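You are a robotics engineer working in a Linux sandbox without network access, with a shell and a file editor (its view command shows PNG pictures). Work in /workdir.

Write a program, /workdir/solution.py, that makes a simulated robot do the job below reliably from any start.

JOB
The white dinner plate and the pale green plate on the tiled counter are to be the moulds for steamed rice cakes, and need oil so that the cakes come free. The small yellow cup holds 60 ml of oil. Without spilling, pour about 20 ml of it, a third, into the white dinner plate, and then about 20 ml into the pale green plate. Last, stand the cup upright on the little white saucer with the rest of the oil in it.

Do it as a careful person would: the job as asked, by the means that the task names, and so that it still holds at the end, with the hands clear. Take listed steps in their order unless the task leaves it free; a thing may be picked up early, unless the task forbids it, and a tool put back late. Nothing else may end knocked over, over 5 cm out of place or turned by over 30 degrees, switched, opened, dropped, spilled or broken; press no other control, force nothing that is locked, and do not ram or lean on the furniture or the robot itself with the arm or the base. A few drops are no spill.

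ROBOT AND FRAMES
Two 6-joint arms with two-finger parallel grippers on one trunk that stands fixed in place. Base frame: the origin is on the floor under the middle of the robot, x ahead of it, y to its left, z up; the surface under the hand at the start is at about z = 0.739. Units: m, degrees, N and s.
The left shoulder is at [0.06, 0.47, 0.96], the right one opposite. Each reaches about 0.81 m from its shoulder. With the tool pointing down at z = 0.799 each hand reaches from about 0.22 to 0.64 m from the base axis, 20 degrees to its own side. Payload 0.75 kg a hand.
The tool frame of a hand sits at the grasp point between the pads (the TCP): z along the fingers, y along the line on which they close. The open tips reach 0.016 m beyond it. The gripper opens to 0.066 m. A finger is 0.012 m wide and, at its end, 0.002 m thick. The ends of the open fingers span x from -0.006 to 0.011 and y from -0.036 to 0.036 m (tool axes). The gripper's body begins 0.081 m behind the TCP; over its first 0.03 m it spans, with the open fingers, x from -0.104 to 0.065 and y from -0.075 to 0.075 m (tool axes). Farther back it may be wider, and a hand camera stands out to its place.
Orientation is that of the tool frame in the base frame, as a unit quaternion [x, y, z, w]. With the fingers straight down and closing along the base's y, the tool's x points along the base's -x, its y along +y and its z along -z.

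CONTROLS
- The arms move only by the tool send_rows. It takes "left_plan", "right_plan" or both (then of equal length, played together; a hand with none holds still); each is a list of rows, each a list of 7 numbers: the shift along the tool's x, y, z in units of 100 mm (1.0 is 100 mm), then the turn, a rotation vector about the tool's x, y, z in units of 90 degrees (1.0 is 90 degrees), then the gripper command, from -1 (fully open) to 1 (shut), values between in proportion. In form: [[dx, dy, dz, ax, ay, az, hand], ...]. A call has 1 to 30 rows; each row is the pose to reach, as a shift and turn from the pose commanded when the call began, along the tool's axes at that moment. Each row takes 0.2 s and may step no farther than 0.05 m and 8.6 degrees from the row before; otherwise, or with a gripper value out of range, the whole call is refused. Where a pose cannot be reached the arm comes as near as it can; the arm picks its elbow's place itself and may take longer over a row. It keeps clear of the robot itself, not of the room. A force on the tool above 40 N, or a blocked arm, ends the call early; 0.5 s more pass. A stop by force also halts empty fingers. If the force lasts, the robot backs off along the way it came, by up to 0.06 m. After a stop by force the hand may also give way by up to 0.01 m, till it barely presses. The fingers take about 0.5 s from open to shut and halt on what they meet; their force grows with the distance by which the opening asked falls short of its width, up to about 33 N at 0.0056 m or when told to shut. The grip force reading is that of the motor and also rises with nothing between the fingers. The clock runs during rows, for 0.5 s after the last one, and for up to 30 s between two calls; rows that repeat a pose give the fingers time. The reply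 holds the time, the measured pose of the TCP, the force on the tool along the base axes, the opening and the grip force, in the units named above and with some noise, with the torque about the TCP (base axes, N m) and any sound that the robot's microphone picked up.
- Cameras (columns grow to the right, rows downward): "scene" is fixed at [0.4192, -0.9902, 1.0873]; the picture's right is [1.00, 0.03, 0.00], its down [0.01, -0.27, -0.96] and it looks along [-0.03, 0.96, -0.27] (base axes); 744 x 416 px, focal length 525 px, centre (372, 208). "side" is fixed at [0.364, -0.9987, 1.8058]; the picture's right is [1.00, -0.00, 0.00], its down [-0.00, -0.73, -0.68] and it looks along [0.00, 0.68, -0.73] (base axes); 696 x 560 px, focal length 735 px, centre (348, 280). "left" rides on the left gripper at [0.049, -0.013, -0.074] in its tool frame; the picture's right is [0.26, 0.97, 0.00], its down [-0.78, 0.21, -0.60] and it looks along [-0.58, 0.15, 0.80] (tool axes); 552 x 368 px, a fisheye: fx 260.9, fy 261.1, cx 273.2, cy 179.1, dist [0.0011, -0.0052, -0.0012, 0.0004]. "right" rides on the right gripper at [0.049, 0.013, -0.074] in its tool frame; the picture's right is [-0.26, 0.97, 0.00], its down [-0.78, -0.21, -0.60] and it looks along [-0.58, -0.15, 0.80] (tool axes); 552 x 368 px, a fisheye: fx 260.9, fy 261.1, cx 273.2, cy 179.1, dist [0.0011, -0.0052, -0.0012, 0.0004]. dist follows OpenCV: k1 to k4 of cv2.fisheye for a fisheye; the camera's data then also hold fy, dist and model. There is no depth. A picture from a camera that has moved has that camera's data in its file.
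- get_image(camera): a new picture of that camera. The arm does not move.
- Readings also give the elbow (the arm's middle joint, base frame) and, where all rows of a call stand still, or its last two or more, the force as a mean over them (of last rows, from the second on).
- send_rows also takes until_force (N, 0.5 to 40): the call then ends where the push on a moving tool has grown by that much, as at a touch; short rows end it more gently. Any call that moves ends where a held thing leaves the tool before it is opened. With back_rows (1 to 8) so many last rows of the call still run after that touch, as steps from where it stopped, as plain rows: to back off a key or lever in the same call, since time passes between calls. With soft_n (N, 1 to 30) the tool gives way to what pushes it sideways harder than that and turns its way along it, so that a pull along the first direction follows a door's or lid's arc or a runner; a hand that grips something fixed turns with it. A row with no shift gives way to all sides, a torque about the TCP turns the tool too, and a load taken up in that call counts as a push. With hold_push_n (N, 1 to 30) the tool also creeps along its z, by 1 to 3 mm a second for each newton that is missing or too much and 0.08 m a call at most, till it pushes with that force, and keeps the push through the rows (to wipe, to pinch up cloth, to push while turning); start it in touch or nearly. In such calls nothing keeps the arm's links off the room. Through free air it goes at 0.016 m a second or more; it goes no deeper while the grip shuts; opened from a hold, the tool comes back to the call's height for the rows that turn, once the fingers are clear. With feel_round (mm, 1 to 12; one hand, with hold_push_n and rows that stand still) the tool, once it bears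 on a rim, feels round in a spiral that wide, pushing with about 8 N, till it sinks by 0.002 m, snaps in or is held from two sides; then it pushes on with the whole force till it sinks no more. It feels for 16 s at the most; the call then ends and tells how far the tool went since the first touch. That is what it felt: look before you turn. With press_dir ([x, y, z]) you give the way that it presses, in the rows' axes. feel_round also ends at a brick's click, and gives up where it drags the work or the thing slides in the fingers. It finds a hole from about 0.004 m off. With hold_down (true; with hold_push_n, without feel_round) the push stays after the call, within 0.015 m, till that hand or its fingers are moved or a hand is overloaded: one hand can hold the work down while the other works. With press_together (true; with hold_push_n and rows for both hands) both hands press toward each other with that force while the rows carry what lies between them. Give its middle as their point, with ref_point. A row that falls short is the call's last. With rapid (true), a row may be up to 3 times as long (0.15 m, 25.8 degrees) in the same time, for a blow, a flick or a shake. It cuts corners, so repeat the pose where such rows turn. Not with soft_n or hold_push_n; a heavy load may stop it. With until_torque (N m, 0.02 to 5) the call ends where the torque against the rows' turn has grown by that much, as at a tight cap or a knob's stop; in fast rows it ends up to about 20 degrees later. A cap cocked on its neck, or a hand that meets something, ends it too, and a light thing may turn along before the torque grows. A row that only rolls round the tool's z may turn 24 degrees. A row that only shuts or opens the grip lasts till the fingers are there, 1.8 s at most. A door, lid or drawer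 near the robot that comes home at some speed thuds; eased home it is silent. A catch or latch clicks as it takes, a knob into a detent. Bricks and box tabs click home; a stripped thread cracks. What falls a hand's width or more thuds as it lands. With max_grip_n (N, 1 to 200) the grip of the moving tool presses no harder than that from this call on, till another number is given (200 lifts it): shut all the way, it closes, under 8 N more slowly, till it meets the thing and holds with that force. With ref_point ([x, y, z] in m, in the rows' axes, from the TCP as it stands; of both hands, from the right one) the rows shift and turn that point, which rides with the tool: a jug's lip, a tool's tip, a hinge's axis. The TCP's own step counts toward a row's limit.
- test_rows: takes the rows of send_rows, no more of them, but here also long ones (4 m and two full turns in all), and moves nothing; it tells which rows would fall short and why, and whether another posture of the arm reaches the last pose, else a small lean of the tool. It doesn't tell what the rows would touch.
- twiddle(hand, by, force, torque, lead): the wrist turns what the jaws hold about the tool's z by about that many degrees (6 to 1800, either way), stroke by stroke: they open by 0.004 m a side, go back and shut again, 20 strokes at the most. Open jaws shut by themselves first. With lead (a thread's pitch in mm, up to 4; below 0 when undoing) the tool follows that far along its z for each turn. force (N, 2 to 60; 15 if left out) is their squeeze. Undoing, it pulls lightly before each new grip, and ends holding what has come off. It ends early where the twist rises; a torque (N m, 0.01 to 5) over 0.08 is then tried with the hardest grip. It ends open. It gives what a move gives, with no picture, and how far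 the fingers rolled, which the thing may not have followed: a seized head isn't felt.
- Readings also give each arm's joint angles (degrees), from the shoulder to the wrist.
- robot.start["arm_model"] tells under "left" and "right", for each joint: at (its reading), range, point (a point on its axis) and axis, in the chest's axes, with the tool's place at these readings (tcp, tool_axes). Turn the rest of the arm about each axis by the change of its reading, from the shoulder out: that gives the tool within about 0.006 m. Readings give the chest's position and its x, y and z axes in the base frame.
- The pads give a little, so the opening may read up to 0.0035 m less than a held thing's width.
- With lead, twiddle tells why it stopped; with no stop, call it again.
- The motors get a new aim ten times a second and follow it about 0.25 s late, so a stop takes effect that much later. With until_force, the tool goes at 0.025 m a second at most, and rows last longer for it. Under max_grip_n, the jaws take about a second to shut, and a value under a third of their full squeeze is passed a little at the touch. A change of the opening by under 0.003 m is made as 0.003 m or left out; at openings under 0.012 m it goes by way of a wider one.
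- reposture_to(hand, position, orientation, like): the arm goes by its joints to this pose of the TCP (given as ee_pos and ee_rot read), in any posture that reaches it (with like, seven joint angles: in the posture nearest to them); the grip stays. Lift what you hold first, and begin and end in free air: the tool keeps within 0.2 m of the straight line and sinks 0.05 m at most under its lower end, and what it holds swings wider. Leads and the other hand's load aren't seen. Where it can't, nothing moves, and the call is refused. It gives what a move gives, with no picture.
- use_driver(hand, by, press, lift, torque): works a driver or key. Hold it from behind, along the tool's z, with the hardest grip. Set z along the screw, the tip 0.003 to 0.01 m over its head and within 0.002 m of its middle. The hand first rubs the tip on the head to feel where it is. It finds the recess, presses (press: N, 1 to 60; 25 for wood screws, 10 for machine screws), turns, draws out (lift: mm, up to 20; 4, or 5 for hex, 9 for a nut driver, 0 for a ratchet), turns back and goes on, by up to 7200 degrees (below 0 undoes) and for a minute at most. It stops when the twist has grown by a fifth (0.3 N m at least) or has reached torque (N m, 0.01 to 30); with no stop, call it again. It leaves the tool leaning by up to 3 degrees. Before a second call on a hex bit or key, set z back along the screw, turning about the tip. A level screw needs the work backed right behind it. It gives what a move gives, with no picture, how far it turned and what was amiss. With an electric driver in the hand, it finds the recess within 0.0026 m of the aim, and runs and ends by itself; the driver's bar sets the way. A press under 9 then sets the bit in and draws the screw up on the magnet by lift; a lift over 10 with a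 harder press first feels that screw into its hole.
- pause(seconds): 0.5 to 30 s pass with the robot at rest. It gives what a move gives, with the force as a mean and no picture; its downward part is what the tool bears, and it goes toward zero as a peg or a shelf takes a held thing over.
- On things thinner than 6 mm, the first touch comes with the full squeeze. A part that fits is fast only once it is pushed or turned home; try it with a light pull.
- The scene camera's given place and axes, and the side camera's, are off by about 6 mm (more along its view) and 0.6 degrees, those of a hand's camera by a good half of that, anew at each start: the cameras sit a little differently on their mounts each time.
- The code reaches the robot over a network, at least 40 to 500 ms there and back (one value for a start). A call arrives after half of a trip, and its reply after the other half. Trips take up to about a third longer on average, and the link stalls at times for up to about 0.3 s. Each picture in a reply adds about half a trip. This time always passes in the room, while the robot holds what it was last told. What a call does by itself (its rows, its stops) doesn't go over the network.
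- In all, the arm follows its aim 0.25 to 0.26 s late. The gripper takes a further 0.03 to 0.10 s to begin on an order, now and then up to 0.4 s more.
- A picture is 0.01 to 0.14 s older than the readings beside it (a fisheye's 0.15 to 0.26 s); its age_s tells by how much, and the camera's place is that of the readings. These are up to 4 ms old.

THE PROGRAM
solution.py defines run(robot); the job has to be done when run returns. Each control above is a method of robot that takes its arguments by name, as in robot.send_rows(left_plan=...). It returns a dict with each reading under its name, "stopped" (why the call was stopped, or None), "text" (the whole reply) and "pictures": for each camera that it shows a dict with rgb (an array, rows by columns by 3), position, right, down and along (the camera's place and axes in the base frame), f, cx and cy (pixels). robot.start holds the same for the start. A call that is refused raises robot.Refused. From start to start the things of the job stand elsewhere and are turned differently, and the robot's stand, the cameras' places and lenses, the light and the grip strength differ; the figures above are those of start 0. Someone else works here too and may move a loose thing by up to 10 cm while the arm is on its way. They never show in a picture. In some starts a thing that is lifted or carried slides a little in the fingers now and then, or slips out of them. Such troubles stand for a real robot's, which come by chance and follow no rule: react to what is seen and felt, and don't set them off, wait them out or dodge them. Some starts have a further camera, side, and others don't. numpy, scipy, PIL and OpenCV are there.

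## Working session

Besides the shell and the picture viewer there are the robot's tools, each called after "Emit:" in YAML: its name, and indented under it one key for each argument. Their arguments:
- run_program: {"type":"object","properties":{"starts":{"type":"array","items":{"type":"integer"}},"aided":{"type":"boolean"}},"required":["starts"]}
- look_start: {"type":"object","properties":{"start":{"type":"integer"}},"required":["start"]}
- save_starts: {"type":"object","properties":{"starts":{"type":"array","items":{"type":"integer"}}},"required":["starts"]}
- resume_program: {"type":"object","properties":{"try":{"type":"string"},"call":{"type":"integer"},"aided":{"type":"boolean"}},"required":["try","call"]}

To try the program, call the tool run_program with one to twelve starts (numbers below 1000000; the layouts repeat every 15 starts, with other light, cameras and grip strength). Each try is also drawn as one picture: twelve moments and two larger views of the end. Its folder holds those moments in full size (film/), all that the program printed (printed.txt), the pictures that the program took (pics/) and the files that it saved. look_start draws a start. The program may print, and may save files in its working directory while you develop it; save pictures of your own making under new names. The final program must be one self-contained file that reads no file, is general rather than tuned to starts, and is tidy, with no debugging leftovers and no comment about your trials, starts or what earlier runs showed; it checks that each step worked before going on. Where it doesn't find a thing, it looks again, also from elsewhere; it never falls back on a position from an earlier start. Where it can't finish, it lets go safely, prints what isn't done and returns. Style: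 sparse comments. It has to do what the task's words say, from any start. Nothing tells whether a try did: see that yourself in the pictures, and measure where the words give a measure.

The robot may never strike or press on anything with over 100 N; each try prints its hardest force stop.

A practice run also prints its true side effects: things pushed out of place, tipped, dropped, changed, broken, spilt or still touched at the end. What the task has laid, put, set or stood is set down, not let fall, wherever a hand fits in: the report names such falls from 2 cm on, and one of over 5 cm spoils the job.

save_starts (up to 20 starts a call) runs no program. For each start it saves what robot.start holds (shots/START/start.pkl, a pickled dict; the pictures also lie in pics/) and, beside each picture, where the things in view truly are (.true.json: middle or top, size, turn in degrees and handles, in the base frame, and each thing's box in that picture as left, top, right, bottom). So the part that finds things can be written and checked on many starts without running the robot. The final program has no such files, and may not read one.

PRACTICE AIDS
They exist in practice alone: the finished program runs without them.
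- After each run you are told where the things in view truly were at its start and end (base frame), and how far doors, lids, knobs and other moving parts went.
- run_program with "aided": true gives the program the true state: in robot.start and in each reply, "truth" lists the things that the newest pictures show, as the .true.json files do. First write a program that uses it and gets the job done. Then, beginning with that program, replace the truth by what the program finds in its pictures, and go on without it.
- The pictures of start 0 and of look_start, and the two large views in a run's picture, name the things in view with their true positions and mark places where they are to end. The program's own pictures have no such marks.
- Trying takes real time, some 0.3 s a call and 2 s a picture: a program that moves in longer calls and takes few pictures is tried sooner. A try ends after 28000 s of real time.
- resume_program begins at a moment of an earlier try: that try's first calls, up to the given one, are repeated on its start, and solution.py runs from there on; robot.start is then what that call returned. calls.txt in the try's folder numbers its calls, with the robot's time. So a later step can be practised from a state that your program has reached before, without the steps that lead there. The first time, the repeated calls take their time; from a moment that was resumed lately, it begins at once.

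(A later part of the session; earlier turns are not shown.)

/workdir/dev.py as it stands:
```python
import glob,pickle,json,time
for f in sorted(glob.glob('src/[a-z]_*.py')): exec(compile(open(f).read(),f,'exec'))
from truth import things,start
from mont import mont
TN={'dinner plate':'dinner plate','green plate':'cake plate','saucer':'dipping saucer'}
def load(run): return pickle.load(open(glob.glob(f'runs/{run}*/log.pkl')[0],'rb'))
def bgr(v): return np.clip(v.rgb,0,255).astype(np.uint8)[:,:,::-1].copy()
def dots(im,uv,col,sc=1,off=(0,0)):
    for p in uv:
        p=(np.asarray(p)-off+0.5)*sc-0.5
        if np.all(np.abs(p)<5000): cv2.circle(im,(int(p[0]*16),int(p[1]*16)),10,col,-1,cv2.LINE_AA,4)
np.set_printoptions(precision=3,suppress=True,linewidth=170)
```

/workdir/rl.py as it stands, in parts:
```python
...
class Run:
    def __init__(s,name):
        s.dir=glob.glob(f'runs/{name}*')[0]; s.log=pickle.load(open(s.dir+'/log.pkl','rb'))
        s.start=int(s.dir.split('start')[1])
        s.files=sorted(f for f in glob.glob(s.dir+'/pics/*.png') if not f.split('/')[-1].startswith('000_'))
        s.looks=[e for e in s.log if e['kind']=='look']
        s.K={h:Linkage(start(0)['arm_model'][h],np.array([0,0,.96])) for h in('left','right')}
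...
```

Emit:
run_program:
  starts: [1,2,6,8]
  aided: true

```text
start 1: the program ran to its end; ended at 238 s after 132 calls; force stops 0; side effects: none; picture: runs/008_start1/film.png
truly, at the start (base frame, m): small cup middle [0.367, -0.011, 0.767], turned 139.0 degrees; dinner plate middle [0.442, -0.218, 0.749], turned 14.0 degrees; cake plate middle [0.423, 0.245, 0.75], turned -64.0 degrees; dipping saucer middle [0.507, 0.002, 0.75], turned -48.0 degrees; plastic colander middle [0.666, 0.27, 0.774], turned -90.0 degrees; bag of garlic middle [0.689, 0.372, 1.16], turned -90.0 degrees; dish rag middle [0.692, -0.272, 0.763], its own corners [[0.717, -0.183, 0.742], [0.711, -0.319, 0.742], [0.731, -0.332, 0.844], [0.581, -0.2, 0.743]], 43% lying open; steel dipper middle [0.752, -0.088, 1.262], turned 0.0 degrees; hand towel middle [0.766, 0.185, 1.158], its own corners [[0.751, 0.249, 1.059], [0.764, 0.117, 1.107], [0.775, 0.128, 1.069], [0.785, 0.245, 1.107]], 17% lying open; hand towel middle [0.762, -0.181, 1.187], its own corners [[0.739, -0.135, 1.139], [0.756, -0.246, 1.051], [0.766, -0.178, 1.367], [0.782, -0.136, 1.13]], 19% lying open
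truly, at the end (base frame, m): small cup middle [0.529, -0.082, 0.776], turned -145.0 degrees; dinner plate middle [0.442, -0.218, 0.749], turned 14.0 degrees; cake plate middle [0.423, 0.245, 0.75], turned -64.0 degrees; dipping saucer middle [0.536, -0.078, 0.75], turned -46.0 degrees; bag of garlic middle [0.689, 0.372, 1.16], turned -90.0 degrees; rice bowl middle [0.562, 0.525, 0.765], turned -60.0 degrees; kitchen tap spout middle [0.686, -0.56, 0.976], turned to 0.0 degrees (shut -45.0, open 25.0); plastic colander middle [0.666, 0.27, 0.774], turned -90.0 degrees; seasoning tub middle [0.62, 0.495, 1.331], turned -90.0 degrees; round serving tray middle [0.77, -0.477, 0.99], turned -90.0 degrees; kitchen tap lever middle [0.679, -0.527, 0.788], turned to 0.0 degrees (shut 0.0, open 50.0); dish rag middle [0.692, -0.272, 0.763], its own corners [[0.717, -0.183, 0.742], [0.711, -0.319, 0.742], [0.731, -0.332, 0.844], [0.581, -0.2, 0.743]], 43% lying open; glass pot lid middle [0.695, 0.578, 0.843], turned -90.0 degrees; tub lid middle [0.62, 0.495, 1.371], turned -90.0 degrees; hand towel middle [0.766, 0.185, 1.158], its own corners [[0.751, 0.249, 1.059], [0.764, 0.117, 1.107], [0.775, 0.128, 1.069], [0.785, 0.245, 1.107]], 17% lying open
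truly, parts that move: kitchen tap spout turns from -45 (shut) to 25 (open) degrees: 0 at the start, 0 to 0 on the way, 0 at the end; kitchen tap lever turns from 0 (shut) to 50 (open) degrees: 0 at the start, 0 to 0 on the way, 0 at the end; infrared hob dial turns from 0 (shut) to 180 (open) degrees: 0 at the start, 0 to 0 on the way, 0 at the end
poured {'dinner plate': 18.5, 'green plate': 19.4} left 22.5 t 237.7 real 986 ["SEARCH ['saucer']", "EXC close_on Upset('the cup is not between the fingers')"]

start 2: the program ran to its end; ended at 302 s after 164 calls; force stops 0; side effects: none; picture: runs/008_start2/film.png
truly, at the start (base frame, m): small cup middle [0.353, 0.077, 0.767], turned 161.0 degrees; dinner plate middle [0.409, -0.139, 0.749], turned -173.0 degrees; cake plate middle [0.393, 0.28, 0.75], turned -117.0 degrees; dipping saucer middle [0.613, 0.052, 0.75], turned 10.0 degrees; steel dipper middle [0.752, -0.038, 1.262], turned 0.0 degrees; dish rag middle [0.692, -0.221, 0.763], its own corners [[0.717, -0.133, 0.742], [0.711, -0.269, 0.742], [0.732, -0.281, 0.844], [0.581, -0.15, 0.743]], 43% lying open
truly, at the end (base frame, m): small cup middle [0.614, 0.041, 0.776], turned -53.0 degrees; dinner plate middle [0.409, -0.139, 0.749], turned -173.0 degrees; cake plate middle [0.393, 0.28, 0.75], turned -117.0 degrees; dipping saucer middle [0.611, 0.049, 0.75], turned 6.0 degrees; bag of garlic middle [0.689, 0.422, 1.16], turned -90.0 degrees; kitchen tap spout middle [0.686, -0.51, 0.976], turned to 0.0 degrees (shut -45.0, open 25.0); plastic colander middle [0.666, 0.32, 0.774], turned -90.0 degrees; rice bowl middle [0.562, 0.575, 0.765], turned -60.0 degrees; kitchen tap lever middle [0.679, -0.477, 0.788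], turned to 0.0 degrees (shut 0.0, open 50.0); round serving tray middle [0.77, -0.427, 0.99], turned -90.0 degrees; seasoning tub middle [0.62, 0.545, 1.331], turned -90.0 degrees; hand towel middle [0.766, 0.235, 1.158], its own corners [[0.751, 0.3, 1.059], [0.764, 0.168, 1.107], [0.775, 0.178, 1.069], [0.785, 0.296, 1.107]], 17% lying open; dish rag middle [0.692, -0.221, 0.763], its own corners [[0.717, -0.133, 0.742], [0.711, -0.269, 0.742], [0.732, -0.281, 0.844], [0.581, -0.15, 0.743]], 43% lying open
truly, parts that move: kitchen tap spout turns from -45 (shut) to 25 (open) degrees: 0 at the start, 0 to 0 on the way, 0 at the end; kitchen tap lever turns from 0 (shut) to 50 (open) degrees: 0 at the start, 0 to 0 on the way, 0 at the end
Not done: the cup on the saucer. Reason: the cup is out of reach.
poured {'dinner plate': 19.4, 'green plate': 26.4} left 13.6 t 302.0 real 1275 ["SEARCH ['cup']", "SEARCH ['cup']", "SEARCH ['cup']", "EXC plan_grasp Unfinished('the cup is out of reach')"]

start 6: the program ran to its end; ended at 289 s after 161 calls; force stops 0; side effects: spilled 15 ml or g; something was spilt; picture: runs/008_start6/film.png
truly, at the start (base frame, m): small cup middle [0.534, 0.099, 0.767], turned 161.0 degrees; dinner plate middle [0.488, -0.203, 0.749], turned 131.0 degrees; cake plate middle [0.41, 0.287, 0.75], turned 84.0 degrees; dipping saucer middle [0.666, 0.119, 0.75], turned 168.0 degrees; bag of garlic middle [0.739, 0.422, 1.16], turned -90.0 degrees
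truly, at the end (base frame, m): small cup middle [0.658, 0.127, 0.776], turned 116.0 degrees; dinner plate middle [0.488, -0.203, 0.749], turned 131.0 degrees; cake plate middle [0.41, 0.287, 0.75], turned 84.0 degrees; dipping saucer middle [0.667, 0.12, 0.75], turned 170.0 degrees; bag of garlic middle [0.739, 0.422, 1.16], turned -90.0 degrees; kitchen tap spout middle [0.736, -0.51, 0.976], turned to 0.0 degrees (shut -45.0, open 25.0); rice bowl middle [0.612, 0.575, 0.765], turned -60.0 degrees; plastic colander middle [0.716, 0.32, 0.774], turned -90.0 degrees; kitchen tap lever middle [0.729, -0.477, 0.788], turned to 0.0 degrees (shut 0.0, open 50.0); round serving tray middle [0.82, -0.427, 0.99], turned -90.0 degrees
truly, parts that move: kitchen tap spout turns from -45 (shut) to 25 (open) degrees: 0 at the start, 0 to 0 on the way, 0 at the end; kitchen tap lever turns from 0 (shut) to 50 (open) degrees: 0 at the start, 0 to 0 on the way, 0 at the end; infrared hob dial turns from 0 (shut) to 180 (open) degrees: 0 at the start, 0 to 0 on the way, 0 at the end
Not done: the cup on the saucer. Reason: the cup is out of reach.
poured {'dinner plate': 23.1, 'green plate': 16.9} left 11.6 t 288.7 real 1328 ["!! send_rows {'stopped': 'stopped in row 8 (left hand): the held thing left the", "EXC follow Upset('the cup slipped out of the fingers')", "!! send_rows {'stopped': 'stopped in row 12 (left hand): the held thing left th", "EXC follow Upset('the cup slipped out of the fingers')", "EXC close_on Upset('the cup is not between the fingers')"]

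start 8: the program ran to its end; ended at 352 s after 203 calls; force stops 0; side effects: none; picture: runs/008_start8/film.png
truly, at the start (base frame, m): small cup middle [0.409, -0.042, 0.767], turned 118.0 degrees; dinner plate middle [0.423, -0.271, 0.749], turned 59.0 degrees; cake plate middle [0.367, 0.127, 0.75], turned 82.0 degrees; dipping saucer middle [0.58, -0.016, 0.75], turned -153.0 degrees; plastic colander middle [0.666, 0.27, 0.774], turned -90.0 degrees; dish rag middle [0.692, -0.272, 0.763], its own corners [[0.717, -0.183, 0.742], [0.711, -0.319, 0.742], [0.731, -0.332, 0.844], [0.581, -0.2, 0.743]], 43% lying open
truly, at the end (base frame, m): small cup middle [0.364, -0.008, 0.767], turned 107.0 degrees; dinner plate middle [0.423, -0.271, 0.749], turned 59.0 degrees; cake plate middle [0.367, 0.127, 0.75], turned 82.0 degrees; dipping saucer middle [0.58, -0.016, 0.75], turned -153.0 degrees; bag of garlic middle [0.689, 0.372, 1.16], turned -90.0 degrees; rice bowl middle [0.562, 0.525, 0.765], turned -60.0 degrees; kitchen tap spout middle [0.686, -0.56, 0.976], turned to 0.0 degrees (shut -45.0, open 25.0); plastic colander middle [0.666, 0.27, 0.774], turned -90.0 degrees; seasoning tub middle [0.62, 0.495, 1.331], turned -90.0 degrees; kitchen tap lever middle [0.679, -0.527, 0.788], turned to 0.0 degrees (shut 0.0, open 50.0); round serving tray middle [0.77, -0.477, 0.99], turned -90.0 degrees; dish rag middle [0.692, -0.272, 0.763], its own corners [[0.717, -0.183, 0.742], [0.711, -0.319, 0.742], [0.731, -0.332, 0.844], [0.581, -0.2, 0.743]], 43% lying open; glass pot lid middle [0.695, 0.578, 0.843], turned -90.0 degrees; tub lid middle [0.62, 0.495, 1.371], turned -90.0 degrees; hand towel middle [0.766, 0.185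, 1.158], its own corners [[0.751, 0.249, 1.059], [0.764, 0.117, 1.107], [0.775, 0.128, 1.069], [0.785, 0.245, 1.107]], 17% lying open
truly, parts that move: kitchen tap spout turns from -45 (shut) to 25 (open) degrees: 0 at the start, 0 to 0 on the way, 0 at the end; kitchen tap lever turns from 0 (shut) to 50 (open) degrees: 0 at the start, 0 to 0 on the way, 0 at the end
Not done: the cup on the saucer. Reason: the cup would not stay in sight.
poured {'dinner plate': 19.8, 'green plate': 23.9} left 16.3 t 352.2 real 1617 ["SEARCH ['cup']", "SEARCH ['cup']", "SEARCH ['cup']", "SEARCH ['cup']", "SEARCH ['cup']"]
```

View /workdir/runs/008_start1/film.png

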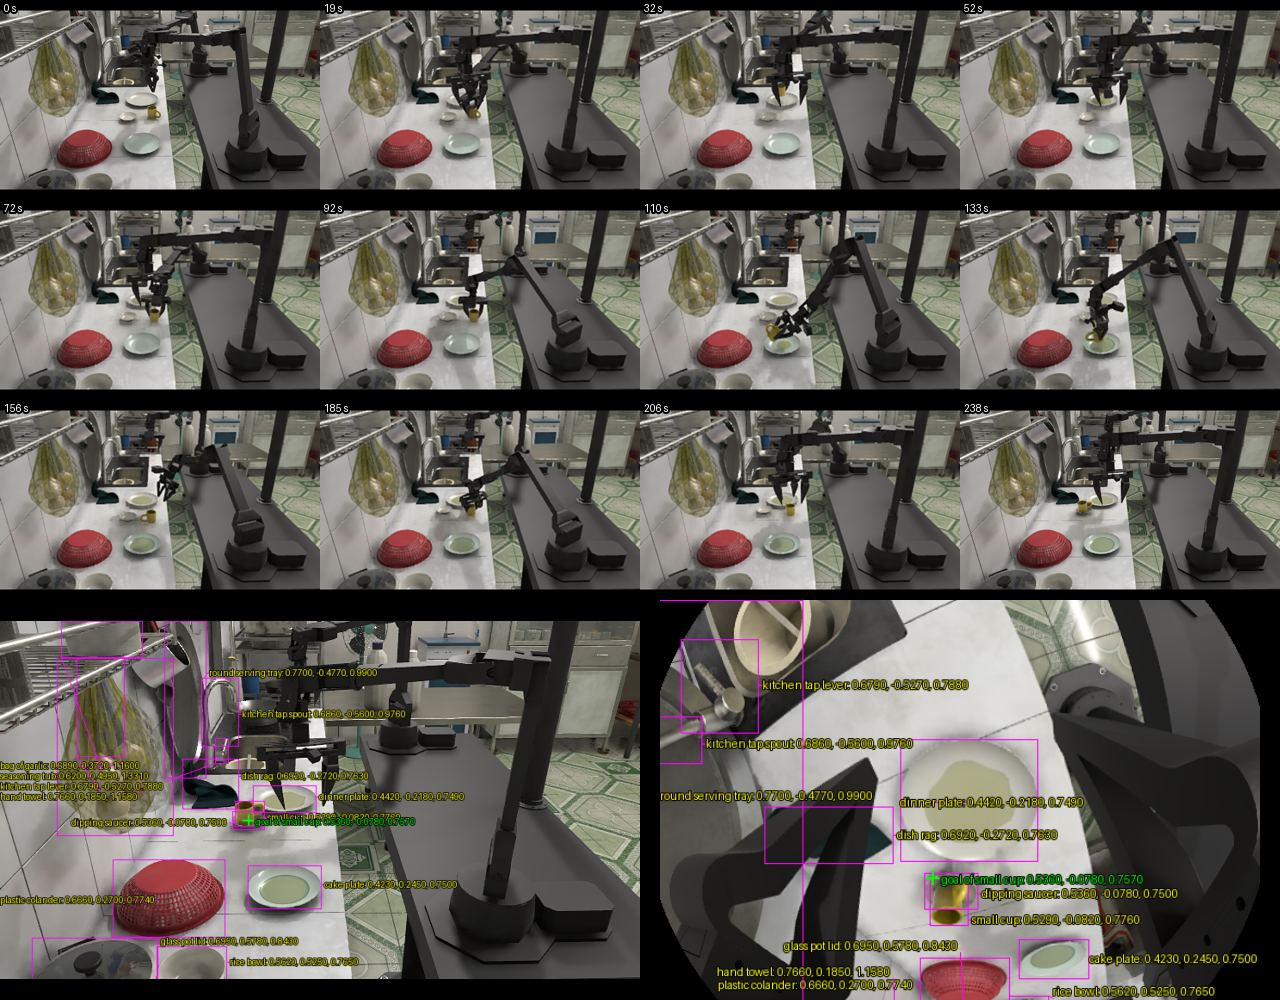

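```bash
cd /workdir; cat > tr.sh <<'E'
#!/bin/bash
# tr.sh run start from to : compact trace
awk -v a=$3 -v b=$4 '$1>=a && $1<=b' runs/$1_start$2/trace.txt | grep -v '    up \|tips' | sed 's/\.0\b//g; s/  */ /g; s/np.float64//g' | cut -c1-${5:-170}
E
chmod +x tr.sh; ./tr.sh 008 1 45 140 | grep -v 'guess\|  *cup True' | sed 's/ q \[.*//; s/ dq .*//' | head -120
```

```text
 45 84.3 pic 18 left pick_up ([0.37, 0, 0.767], -91, 0)
 45 84.3 cup seen [375 18 795] [375 18 794] raw err [5 18 0] err [5 18 -0] map [5 18] sd 2.7
 46 86 move left n=4 to [373 18 826] err [0.9 -0.4 -4.8] [0.7 0.2 -0]
 47 86 pic 19 left pick_up ([0.37, 0, 0.767], -91, 0)
 47 86 cup seen [372 18 795] [373 18 795] raw err [2 18 1] err [3 18 0] map [3 18] sd 0.8
 47 86 CLOSE ON [372 18 795]
 48 88.4 move left n=7 to [372 18 777] err [1.4 -0.8 0.7] [0.1 -0.1 -0]
 49 88.4 pic 20 left close_on ([0.37, 0, 0.767], -91, 0)
 52 94.8 move left n=7 to [372 20 814] err [-0.5 -0.6 0.7] [0 -0 -0]
 53 94.8 pic 21 left watch ([0.37, 0, 0.809], -92, 0)
 54 99.7 move left n=20 to [407 134 814] err [-1.8 -0.6 0.8] [-0.6 -0.2 0.3]
 55 104.3 move left n=20 to [437 253 814] err [-0.4 0.4 -0.2] [-0.3 -0 -0.2]
 56 104.3 pic 22 left watch ([0.454, 0.26, 0.808], 24, 1)
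 56 104.3 green plate seen [425 249 761] [425 249 762] raw err [2 4 -0] err [2 4 0] map [2 4] sd 2.5
 56 104.3 TIP left facing 20 tilt 57 oil 41.9 err 0
 57 109.8 move left n=22 to [447 257 817] err [1.6 0.3 1.4] [-0.3 -0.1 -0.1]
 59 116.6 move left n=13 to [435 253 810] err [-2.2 -1.4 -0.2] [-0.5 0.2 0.1]
 61 118.2 pic 23 left watch ([0.451, 0.257, 0.803], 25, 1)
 61 118.2 level ('5.5', '59.1 ml', 20)
 62 118.2 pic 24 left watch ([0.451, 0.257, 0.803], 25, 1)
 62 118.2 level ('28.7', '27.4 ml', 28)
 63 118.2 pic 25 left watch ([0.451, 0.257, 0.803], 25, 1)
 63 118.2 level ('28.8', '27.2 ml', 29)
 64 120.8 move left n=2 to [436 253 810] err [-0.5 0.3 -0.2] [-0.1 0.2 0]
 65 120.8 pic 26 left watch ([0.452, 0.259, 0.803], 25, 1)
 65 120.8 green plate seen [426 249 762] [426 249 762] raw err [3 4 0] err [3 4 0] map [3 4] sd 2.6
 65 120.8 TIP left facing 20 tilt 61.2 oil 27.3 err 2.8
 66 126 move left n=21 to [447 257 826] err [1 0.3 1.3] [-0 -0 0.2]
 68 133.1 move left n=14 to [436 253 810] err [-0.7 -0.6 0.1] [0.1 0.1 -0.1]
 70 134.7 pic 27 left watch ([0.452, 0.258, 0.804], 25, 1)
 70 134.7 level ('32.5', '22.4 ml', 22)
 71 134.7 pic 28 left watch ([0.452, 0.258, 0.804], 25, 1)
 71 134.7 level ('32.3', '22.6 ml', 26)
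 71 134.7 POURED {'dinner plate': (18.457058883228513), 'green plate': (19.378244480366362)} 22.512516961235548
 72 134.7 pic 29 right overview ([0.452, 0.258, 0.804], 25, 1)
 72 134.7 dinner plate seen [452 -218 759] [452 -220 759] raw err [10 -0 -0] err [10 -2 -1] map [9 -3] sd 4.5
 72 134.7 saucer seen [516 2 765] [516 1 763] raw err [9 0 4] err [9 -1 3] map [10 -1] sd 14.2
 72 134.7 PLAN spot saucer [390 30 794] 20 front 304
 73 140.5 move left n=15 to [387 31 811] err [0.1 0.5 -1.8] [0.4 -0.1 -0]
 74 140.5 pic 30 left watch ([0.401, 0.041, 0.801], 25, 4)
 74 140.5 saucer seen [515 -1 763] [515 1 762] raw err [8 -3 2] err [8 -1 2] map [9 -1] sd 15.2
 74 140.5 SET DOWN [390 30 794]
 75 143.4 move left n=8 to [385 27 773] err [1.9 1.4 1.2] [0.2 -0.2 0.1]
 76 145.6 move left n=8 to [385 27 759] err [3.5 -1.1 13.3] [-0.6 -0.7 0.2]
 77 146.6 put cup [394 29 803]
 79 150 move left n=7 to [392 27 859] err [-1.5 1.2 -8.3] [0.6 0.4 -0.2]
 79 150 PLAN grasp saucer left lean 28 facing -156 handle 24
 80 156.1 move left n=27 to [331 1 876] err [1.5 -0.4 0.9] [0.5 -0.5 -0.4]
 81 156.1 pic 31 left pick_up ([0.402, 0.033, 0.767], 23, 0)
 81 156.1 cup seen [405 30 782] [406 30 786] raw err [3 -3 -12] err [4 -3 -8] map [-1 -6] sd 5
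 82 158 move left n=5 to [381 20 817] err [1.2 -0.4 0.9] [-0.1 -0.2 0.2]
 83 158 pic 32 left pick_up ([0.402, 0.033, 0.767], 23, 0)
 83 158 cup seen [388 24 799] [388 25 796] raw err [-14 -9 5] err [-14 -8 1] map [-12 -8] sd 0.6
 83 158 CLOSE ON [388 25 796]
 84 160.2 move left n=6 to [388 25 778] err [0.7 -0.5 1.7] [-0.2 0.1 0.1]
 85 160.2 pic 33 left close_on ([0.402, 0.033, 0.767], 23, 0)
 88 166.3 move left n=8 to [388 25 822] err [0.9 0.4 -0.2] [0.1 -0.1 0]
 89 166.3 pic 34 left watch ([0.402, 0.034, 0.812], 23, 0)
 90 169.8 move left n=13 to [521 -1 820] err [-1.2 0.7 -1.7] [0.2 0.1 0.3]
 91 169.8 pic 35 left watch ([0.528, -0.014, 0.805], -41, 4)
 91 169.8 SEARCH ['saucer']
 92 175.4 move left n=23 to [414 396 836] err [-1.9 -2.2 -1.1] [-0.5 -0 -0.1]
 93 175.4 pic 36 right overview ([0.418, 0.373, 0.826], -62, 3)
 93 175.4 put saucer [543 -81 764]
 93 175.4 saucer seen [543 -81 764] [543 -81 764] raw err [8 -3 3] err [8 -3 3] map [9 -0] sd 12.4
 94 175.4 pic 37 right overview ([0.418, 0.373, 0.826], -62, 3)
 94 175.4 dinner plate seen [451 -221 757] [451 -221 757] raw err [9 -3 -2] err [9 -3 -2] map [9 -4] sd 4.5
 94 175.4 green plate seen [430 255 759] [430 255 759] raw err [7 10 -2] err [7 10 -3] map [6 4] sd 16.7
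 94 175.4 saucer seen [543 -82 764] [542 -82 764] raw err [8 -4 4] err [7 -4 4] map [9 -1] sd 12.4
 94 175.4 PLAN spot saucer [390 -45 794] 120 front 304
 95 182.4 move left n=25 to [394 -49 815] err [0.7 1.7 -1.5] [0.5 -0.1 0.2]
 96 182.4 pic 38 left watch ([0.398, -0.061, 0.801], -61, 4)
 96 182.4 SET DOWN [390 -45 794]
 97 185.2 move left n=8 to [394 -49 781] err [-0.5 1.4 -1.2] [0.2 -0.2 -0.1]
 98 187.4 move left n=8 to [394 -49 767] err [1.9 -4.7 11.9] [-0.9 -0.5 -0.2]
 99 188.4 put cup [392 -49 800]
101 192.1 move left n=8 to [375 -14 864] err [0.1 1.6 -5.2] [0.2 0 0]
101 192.1 PLAN grasp saucer right lean 16 facing -60 handle -60
102 195.4 move left n=13 to [380 370 1022] err [-1.2 -0.8 1.2] [-0.7 -0.2 0.2]
103 198.3 move right n=11 to [414 -87 876] err [0.2 -2.1 1.1] [-0.4 -0.5 -0.3]
104 198.3 pic 39 right pick_up ([0.398, -0.066, 0.767], -62, 0)
104 198.3 cup seen [394 -45 783] [393 -45 786] raw err [-4 21 -11] err [-5 21 -9] map [-3 17] sd 3.9
105 200.2 move right n=5 to [401 -57 818] err [2.5 -1.4 1.3] [0.1 -0.4 0]
106 200.2 pic 40 right pick_up ([0.398, -0.066, 0.767], -62, 0)
106 200.2 cup seen [395 -44 786] [394 -44 790] raw err [-3 22 -9] err [-4 22 -5] map [-4 20] sd 1
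106 200.2 CLOSE ON [395 -44 790]
107 202.5 move right n=7 to [395 -44 772] err [0.8 -0.2 1] [0.2 -0.2 -0.2]
108 202.5 pic 41 right close_on ([0.398, -0.066, 0.767], -62, 0)
108 202.5 EXC close_on Upset('the cup is not between the fingers')
110 206 move right n=7 to [408 -65 858] err [1.7 -0 -1.3] [-0.4 -0.3 0.1]
110 206 PLAN grasp saucer right lean 16 facing -60 handle -60
111 207.2 move right n=3 to [417 -84 876] err [-0.2 -0.5 -0.7] [-0.1 0 -0]
112 207.2 pic 42 right pick_up ([0.398, -0.066, 0.767], -62, 0)
112 207.2 cup seen [393 -42 782] [393 -41 784] raw err [-5 24 -13] err [-5 25 -10] map [-3 21] sd 3.9
113 209.2 move right n=5 to [400 -54 816] err [1.2 1.4 -0.7] [0.1 -0.1 0]
114 209.2 pic 43 right pick_up ([0.398, -0.066, 0.767], -62, 0)
114 209.2 cup seen [396 -44 795] [396 -44 794] raw err [-2 22 0] err [-2 22 -0] map [-3 21] sd 0.7
114 209.2 CLOSE ON [396 -44 794]
115 211.2 move right n=6 to [396 -44 776] err [0.6 -0.8 1.5] [-0.1 -0.2 0.5]
116 211.2 pic 44 right close_on ([0.398, -0.066, 0.767], -62, 0)
119 217.4 move right n=7 to [393 -39 814] err [0.3 0.8 4.8] [-0 -0.6 0.1]
120 217.4 pic 45 right watch ([0.398, -0.059, 0.807], -67, 0)
121 221.3 move right n=15 to [548 -75 818] err [-1.8 1.5 -3.1] [0 0.6 0.2]
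122 221.3 pic 46 right watch ([0.517, -0.082, 0.803], -147, 1)
122 221.3 saucer seen [544 -85 767] [542 -85 764] raw err [9 -7 6] err [7 -7 3] map [7 -5] sd 1.6
122 221.3 SET DOWN [542 -85 799]
123 223.9 move right n=8 to [551 -77 780] err [0.2 1.5 5] [0.5 0 -0.2]
124 225.1 move right n=3 to [551 -77 780] err [0.7 1.8 5.1] [0.6 -0.2 -0.1]
125 226.3 move right n=3 to [551 -77 780] err [1 1.9 5] [0.6 -0.3 -0.2]
126 227.6 move right n=3 to [551 -77 780] err [1.4 2 5] [0.5 -0.3 -0.2]
127 230 move right n=9 to [551 -77 766] err [4.7 4 17.6] [1.1 -1.1 0.1]
128 231 put cup [546 -80 812]
130 234.4 move right n=7 to [535 -88 872] err [0.1 -1.6 -5.5] [-0.1 0.2 0]
131 234.4 pic 47 right stand_on_saucer ([0.529, -0.082, 0.776], -145, 3)
131 234.4 put cup [548 -78 812]
131 234.4 cup seen [548 -78 812] [548 -78 812] raw err [19 4 9] err [19 4 9] map [19 4] sd 1.5
132 237.7 move right n=12 to [380 -370 1022] err [0.8 -0.1 0.8] [0.3 0.1 0.1]
132 237.7 END real 986
```

```bash
cd /workdir; sed -i "s/s.dir=glob.glob(f'runs\/{name}\*')\[0\]/s.dir=(glob.glob(f'runs\/{name}') or glob.glob(f'runs\/{name}*'))[0]/" rl.py; for s in 1 2 6 8; do echo == $s; ./tr.sh 008 $s 0 999 | grep -B2 'level' | grep -v 'guess\|^--' | awk '/pic/{p=$4} /level/{print p, $0}' | tr '\n' ';' | sed "s/level//g; s/[(),']//g"; echo; ./tr.sh 008 $s 0 999 | grep 'TIP\|POURED\|EXC\|PLAN grasp'; done
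```

```text
== 1
8  18 31.5  4.6 60.5 ml 94;9  19 31.5  4.8 60.2 ml 94;10  24 45.6  16.4 43.9 ml 61;11  25 45.6  16.5 43.8 ml 61;13  32 60  15.1 45.8 ml 63;14  33 60  17.9 41.9 ml 64;15  34 60  17.9 41.9 ml 68;23  61 118.2  5.5 59.1 ml 20;24  62 118.2  28.7 27.4 ml 28;25  63 118.2  28.8 27.2 ml 29;27  70 134.7  32.5 22.4 ml 22;28  71 134.7  32.3 22.6 ml 26;
 4 8.5 PLAN grasp dinner plate right lean 4 facing 138 handle 138
 19 31.5 TIP right facing -70 tilt 40.6 oil 60.3 err 0
 27 47.7 TIP right facing -70 tilt 44.2 oil 43.9 err 1.8
 34 60 POURED {'dinner plate': (18.457058883228513), 'green plate': 0} 41.89076144160191
 42 75.6 PLAN grasp green plate left lean 0 facing -97 handle -87
 56 104.3 TIP left facing 20 tilt 57 oil 41.9 err 0
 65 120.8 TIP left facing 20 tilt 61.2 oil 27.3 err 2.8
 71 134.7 POURED {'dinner plate': (18.457058883228513), 'green plate': (19.378244480366362)} 22.512516961235548
 79 150 PLAN grasp saucer left lean 28 facing -156 handle 24
101 192.1 PLAN grasp saucer right lean 16 facing -60 handle -60
108 202.5 EXC close_on Upset('the cup is not between the fingers')
110 206 PLAN grasp saucer right lean 16 facing -60 handle -60
== 2
15  42 66.6  5.3 59.5 ml 93;16  43 66.6  5.4 59.3 ml 93;17  48 80.1  16.9 43.2 ml 67;18  49 80.1  16.9 43.3 ml 69;20  56 94.5  19.2 40.1 ml 57;21  57 94.5  19.3 40 ml 58;29  85 153.1  4.7 60.4 ml 21;30  86 153.1  5.8 58.7 ml 21;31  87 153.1  5 59.8 ml 18;33  95 172.2  9.5 53.5 ml 13;34  96 172.2  9.7 53.2 ml 15;36 104 191.4  5.8 58.7 ml 18;37 105 191.4  6.1 58.4 ml 17;39 113 211.7  6.9 57.2 ml 17;40 114 211.7  39.2 13.6 ml 24;41 115 211.7  39.2 13.6 ml 25;
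 4 8.1 PLAN grasp dinner plate right lean 12 facing -158 handle 162
 6 12.6 PLAN grasp dinner plate left lean 0 facing 159 handle 159
 27 44.5 PLAN grasp dinner plate right lean 8 facing -137 handle -137
 43 66.6 TIP right facing -60 tilt 41.5 oil 59.4 err 0
 51 82.1 TIP right facing -60 tilt 45.3 oil 43.3 err 2
 57 94.5 POURED {'dinner plate': (19.356319604201808), 'green plate': 0} 40.03392619016343
 66 110.2 PLAN grasp green plate left lean 4 facing -111 handle -111
 80 139.2 TIP left facing 10 tilt 58.4 oil 40 err 0
 89 155.6 TIP left facing 10 tilt 65.9 oil 59.3 err 6
 98 174.2 TIP left facing 10 tilt 71.9 oil 53.4 err 12
107 193.4 TIP left facing 10 tilt 77.9 oil 58.5 err 18
115 211.7 POURED {'dinner plate': (19.356319604201808), 'green plate': (26.411726156349488)} 13.62220003381394
123 226.6 PLAN grasp saucer left lean 40 facing -170 handle 10
128 239.1 PLAN grasp saucer left lean 40 facing -170 handle 10
132 249 PLAN grasp saucer left lean 40 facing -170 handle 10
136 259.1 PLAN grasp saucer left lean 40 facing -170 handle 10
158 294 PLAN grasp saucer left lean 40 facing 129 handle -51
163 299.1 EXC plan_grasp Unfinished('the cup is out of reach')
== 6
19  51 84.5  14.2 47 ml 75;20  52 84.5  10.6 52 ml 81;21  53 84.5  11.2 51.2 ml 77;22  58 100.5  20 39 ml 62;23  59 100.5  20.7 38 ml 58;25  66 116.9  27.8 28.6 ml 49;26  67 116.9  27.8 28.5 ml 49;39 105 190.7  None;40 106 190.7  7.6 56.2 ml 12;41 107 190.7  40.6 11.9 ml 22;42 108 190.7  40.5 12 ml 23;44 115 210  40.7 11.7 ml 20;45 116 210  40.9 11.5 ml 21;
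 4 8.6 PLAN grasp dinner plate left lean 20 facing 160 handle False
 6 13.3 PLAN grasp dinner plate left lean 16 facing 152 handle 162
 15 28 EXC follow Upset('the cup slipped out of the fingers')
 17 31.9 PLAN grasp dinner plate left lean 16 facing 152 handle 162
 19 33.3 PLAN grasp dinner plate left lean 28 facing 150 handle 150
 32 52.3 EXC follow Upset('the cup slipped out of the fingers')
 34 56.3 PLAN grasp dinner plate left lean 24 facing 143 handle 153
 36 58.7 PLAN grasp dinner plate right lean 12 facing 169 handle 129
 53 84.5 TIP right facing -60 tilt 47.9 oil 51.6 err 0
 61 103 TIP right facing -60 tilt 52.7 oil 38.5 err 3.3
 67 116.9 POURED {'dinner plate': (23.069212808483186), 'green plate': 0} 28.524844164635667
 75 133.4 PLAN grasp green plate left lean 8 facing 180 handle -170
 82 145.5 EXC close_on Upset('the cup is not between the fingers')
 84 149.4 PLAN grasp green plate left lean 8 facing -175 handle -165
 88 155.2 PLAN grasp green plate left lean 8 facing -175 handle -165
100 175 TIP left facing 90 tilt 68.1 oil 28.5 err 0
110 194.9 TIP left facing 90 tilt 70.1 oil 12 err 0.1
116 210 POURED {'dinner plate': (23.069212808483186), 'green plate': (16.934367011585174)} 11.590477153050493
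124 226.2 PLAN grasp saucer left lean 40 facing 103 handle 103
148 268.3 PLAN grasp saucer left lean 45 facing 137 handle 117
155 277.5 PLAN grasp saucer left lean 45 facing 137 handle 117
160 285.5 EXC plan_grasp Unfinished('the cup is out of reach')
== 8
8  21 38.4  4.8 60.1 ml 94;9  22 38.4  5 59.9 ml 94;10  27 52.8  16.1 44.3 ml 53;11  28 52.8  15.9 44.7 ml 54;13  35 67.7  19.2 40.2 ml 48;14  36 67.7  19.2 40.2 ml 51;22  63 126.5  28.7 27.4 ml 44;23  64 126.5  28.8 27.2 ml 45;25  71 143.5  36.9 16.6 ml 35;26  72 143.5  37.4 16 ml 34;
 4 8.4 PLAN grasp dinner plate right lean 4 facing 117 handle 117
 22 38.4 TIP right facing -20 tilt 41 oil 60 err 0
 30 55.1 TIP right facing -20 tilt 45.6 oil 44.5 err 2.8
 36 67.7 POURED {'dinner plate': (19.827956037869775), 'green plate': 0} 40.18051982519864
 45 90 PLAN grasp green plate left lean 8 facing 113 handle 113
 58 112.5 TIP left facing 60 tilt 58.4 oil 40.2 err 0
 66 129.2 TIP left facing 60 tilt 64 oil 27.3 err 4.2
 72 143.5 POURED {'dinner plate': (19.827956037869775), 'green plate': (23.886453778970758)} 16.29406604622788
 82 161.4 PLAN grasp saucer right lean 40 facing -72 handle 108
 87 170.8 PLAN grasp saucer right lean 40 facing -75 handle 105
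 91 176.8 PLAN grasp saucer right lean 40 facing -75 handle 105
 95 182.8 PLAN grasp saucer right lean 40 facing -75 handle 105
 99 188.8 PLAN grasp saucer right lean 40 facing -75 handle 105
103 194.8 PLAN grasp saucer right lean 40 facing -75 handle 105
107 200.8 EXC take Upset('the cup would not stay in sight')
107 200.8 PLAN grasp saucer right lean 40 facing -75 handle 105
111 206.8 PLAN grasp saucer right lean 40 facing -75 handle 105
115 212.7 PLAN grasp saucer right lean 40 facing -72 handle 108
119 219 PLAN grasp saucer right lean 40 facing -72 handle 108
123 225.4 PLAN grasp saucer right lean 40 facing -72 handle 108
127 232 PLAN grasp saucer right lean 40 facing -72 handle 108
131 238.4 EXC take Upset('the cup would not stay in sight')
131 238.4 PLAN grasp saucer right lean 40 facing -75 handle 105
135 244.4 PLAN grasp saucer right lean 40 facing -72 handle 108
139 250.8 PLAN grasp saucer right lean 40 facing -72 handle 108
143 257.2 PLAN grasp saucer right lean 40 facing -72 handle 108
147 263.6 PLAN grasp saucer right lean 40 facing -72 handle 108
151 270 PLAN grasp saucer right lean 40 facing -72 handle 108
155 276.4 EXC take Upset('the cup would not stay in sight')
155 276.4 PLAN grasp saucer right lean 40 facing -72 handle 108
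159 282.7 PLAN grasp saucer right lean 40 facing -72 handle 108
163 289.3 PLAN grasp saucer right lean 40 facing -72 handle 108
167 295.7 PLAN grasp saucer right lean 40 facing -72 handle 108
171 302 PLAN grasp saucer right lean 40 facing -72 handle 108
175 308.4 PLAN grasp saucer right lean 40 facing -75 handle 105
179 314.4 EXC take Upset('the cup would not stay in sight')
179 314.4 PLAN grasp saucer right lean 40 facing -72 handle 108
183 320.8 PLAN grasp saucer right lean 40 facing -72 handle 108
187 327.2 PLAN grasp saucer right lean 40 facing -72 handle 108
191 333.6 PLAN grasp saucer right lean 40 facing -72 handle 108
195 340.1 PLAN grasp saucer right lean 40 facing -75 handle 105
199 346 PLAN grasp saucer right lean 40 facing -75 handle 105
203 352.2 EXC take Upset('the cup would not stay in sight')
203 352.2 EXC persist Unfinished('the cup would not stay in sight')
```

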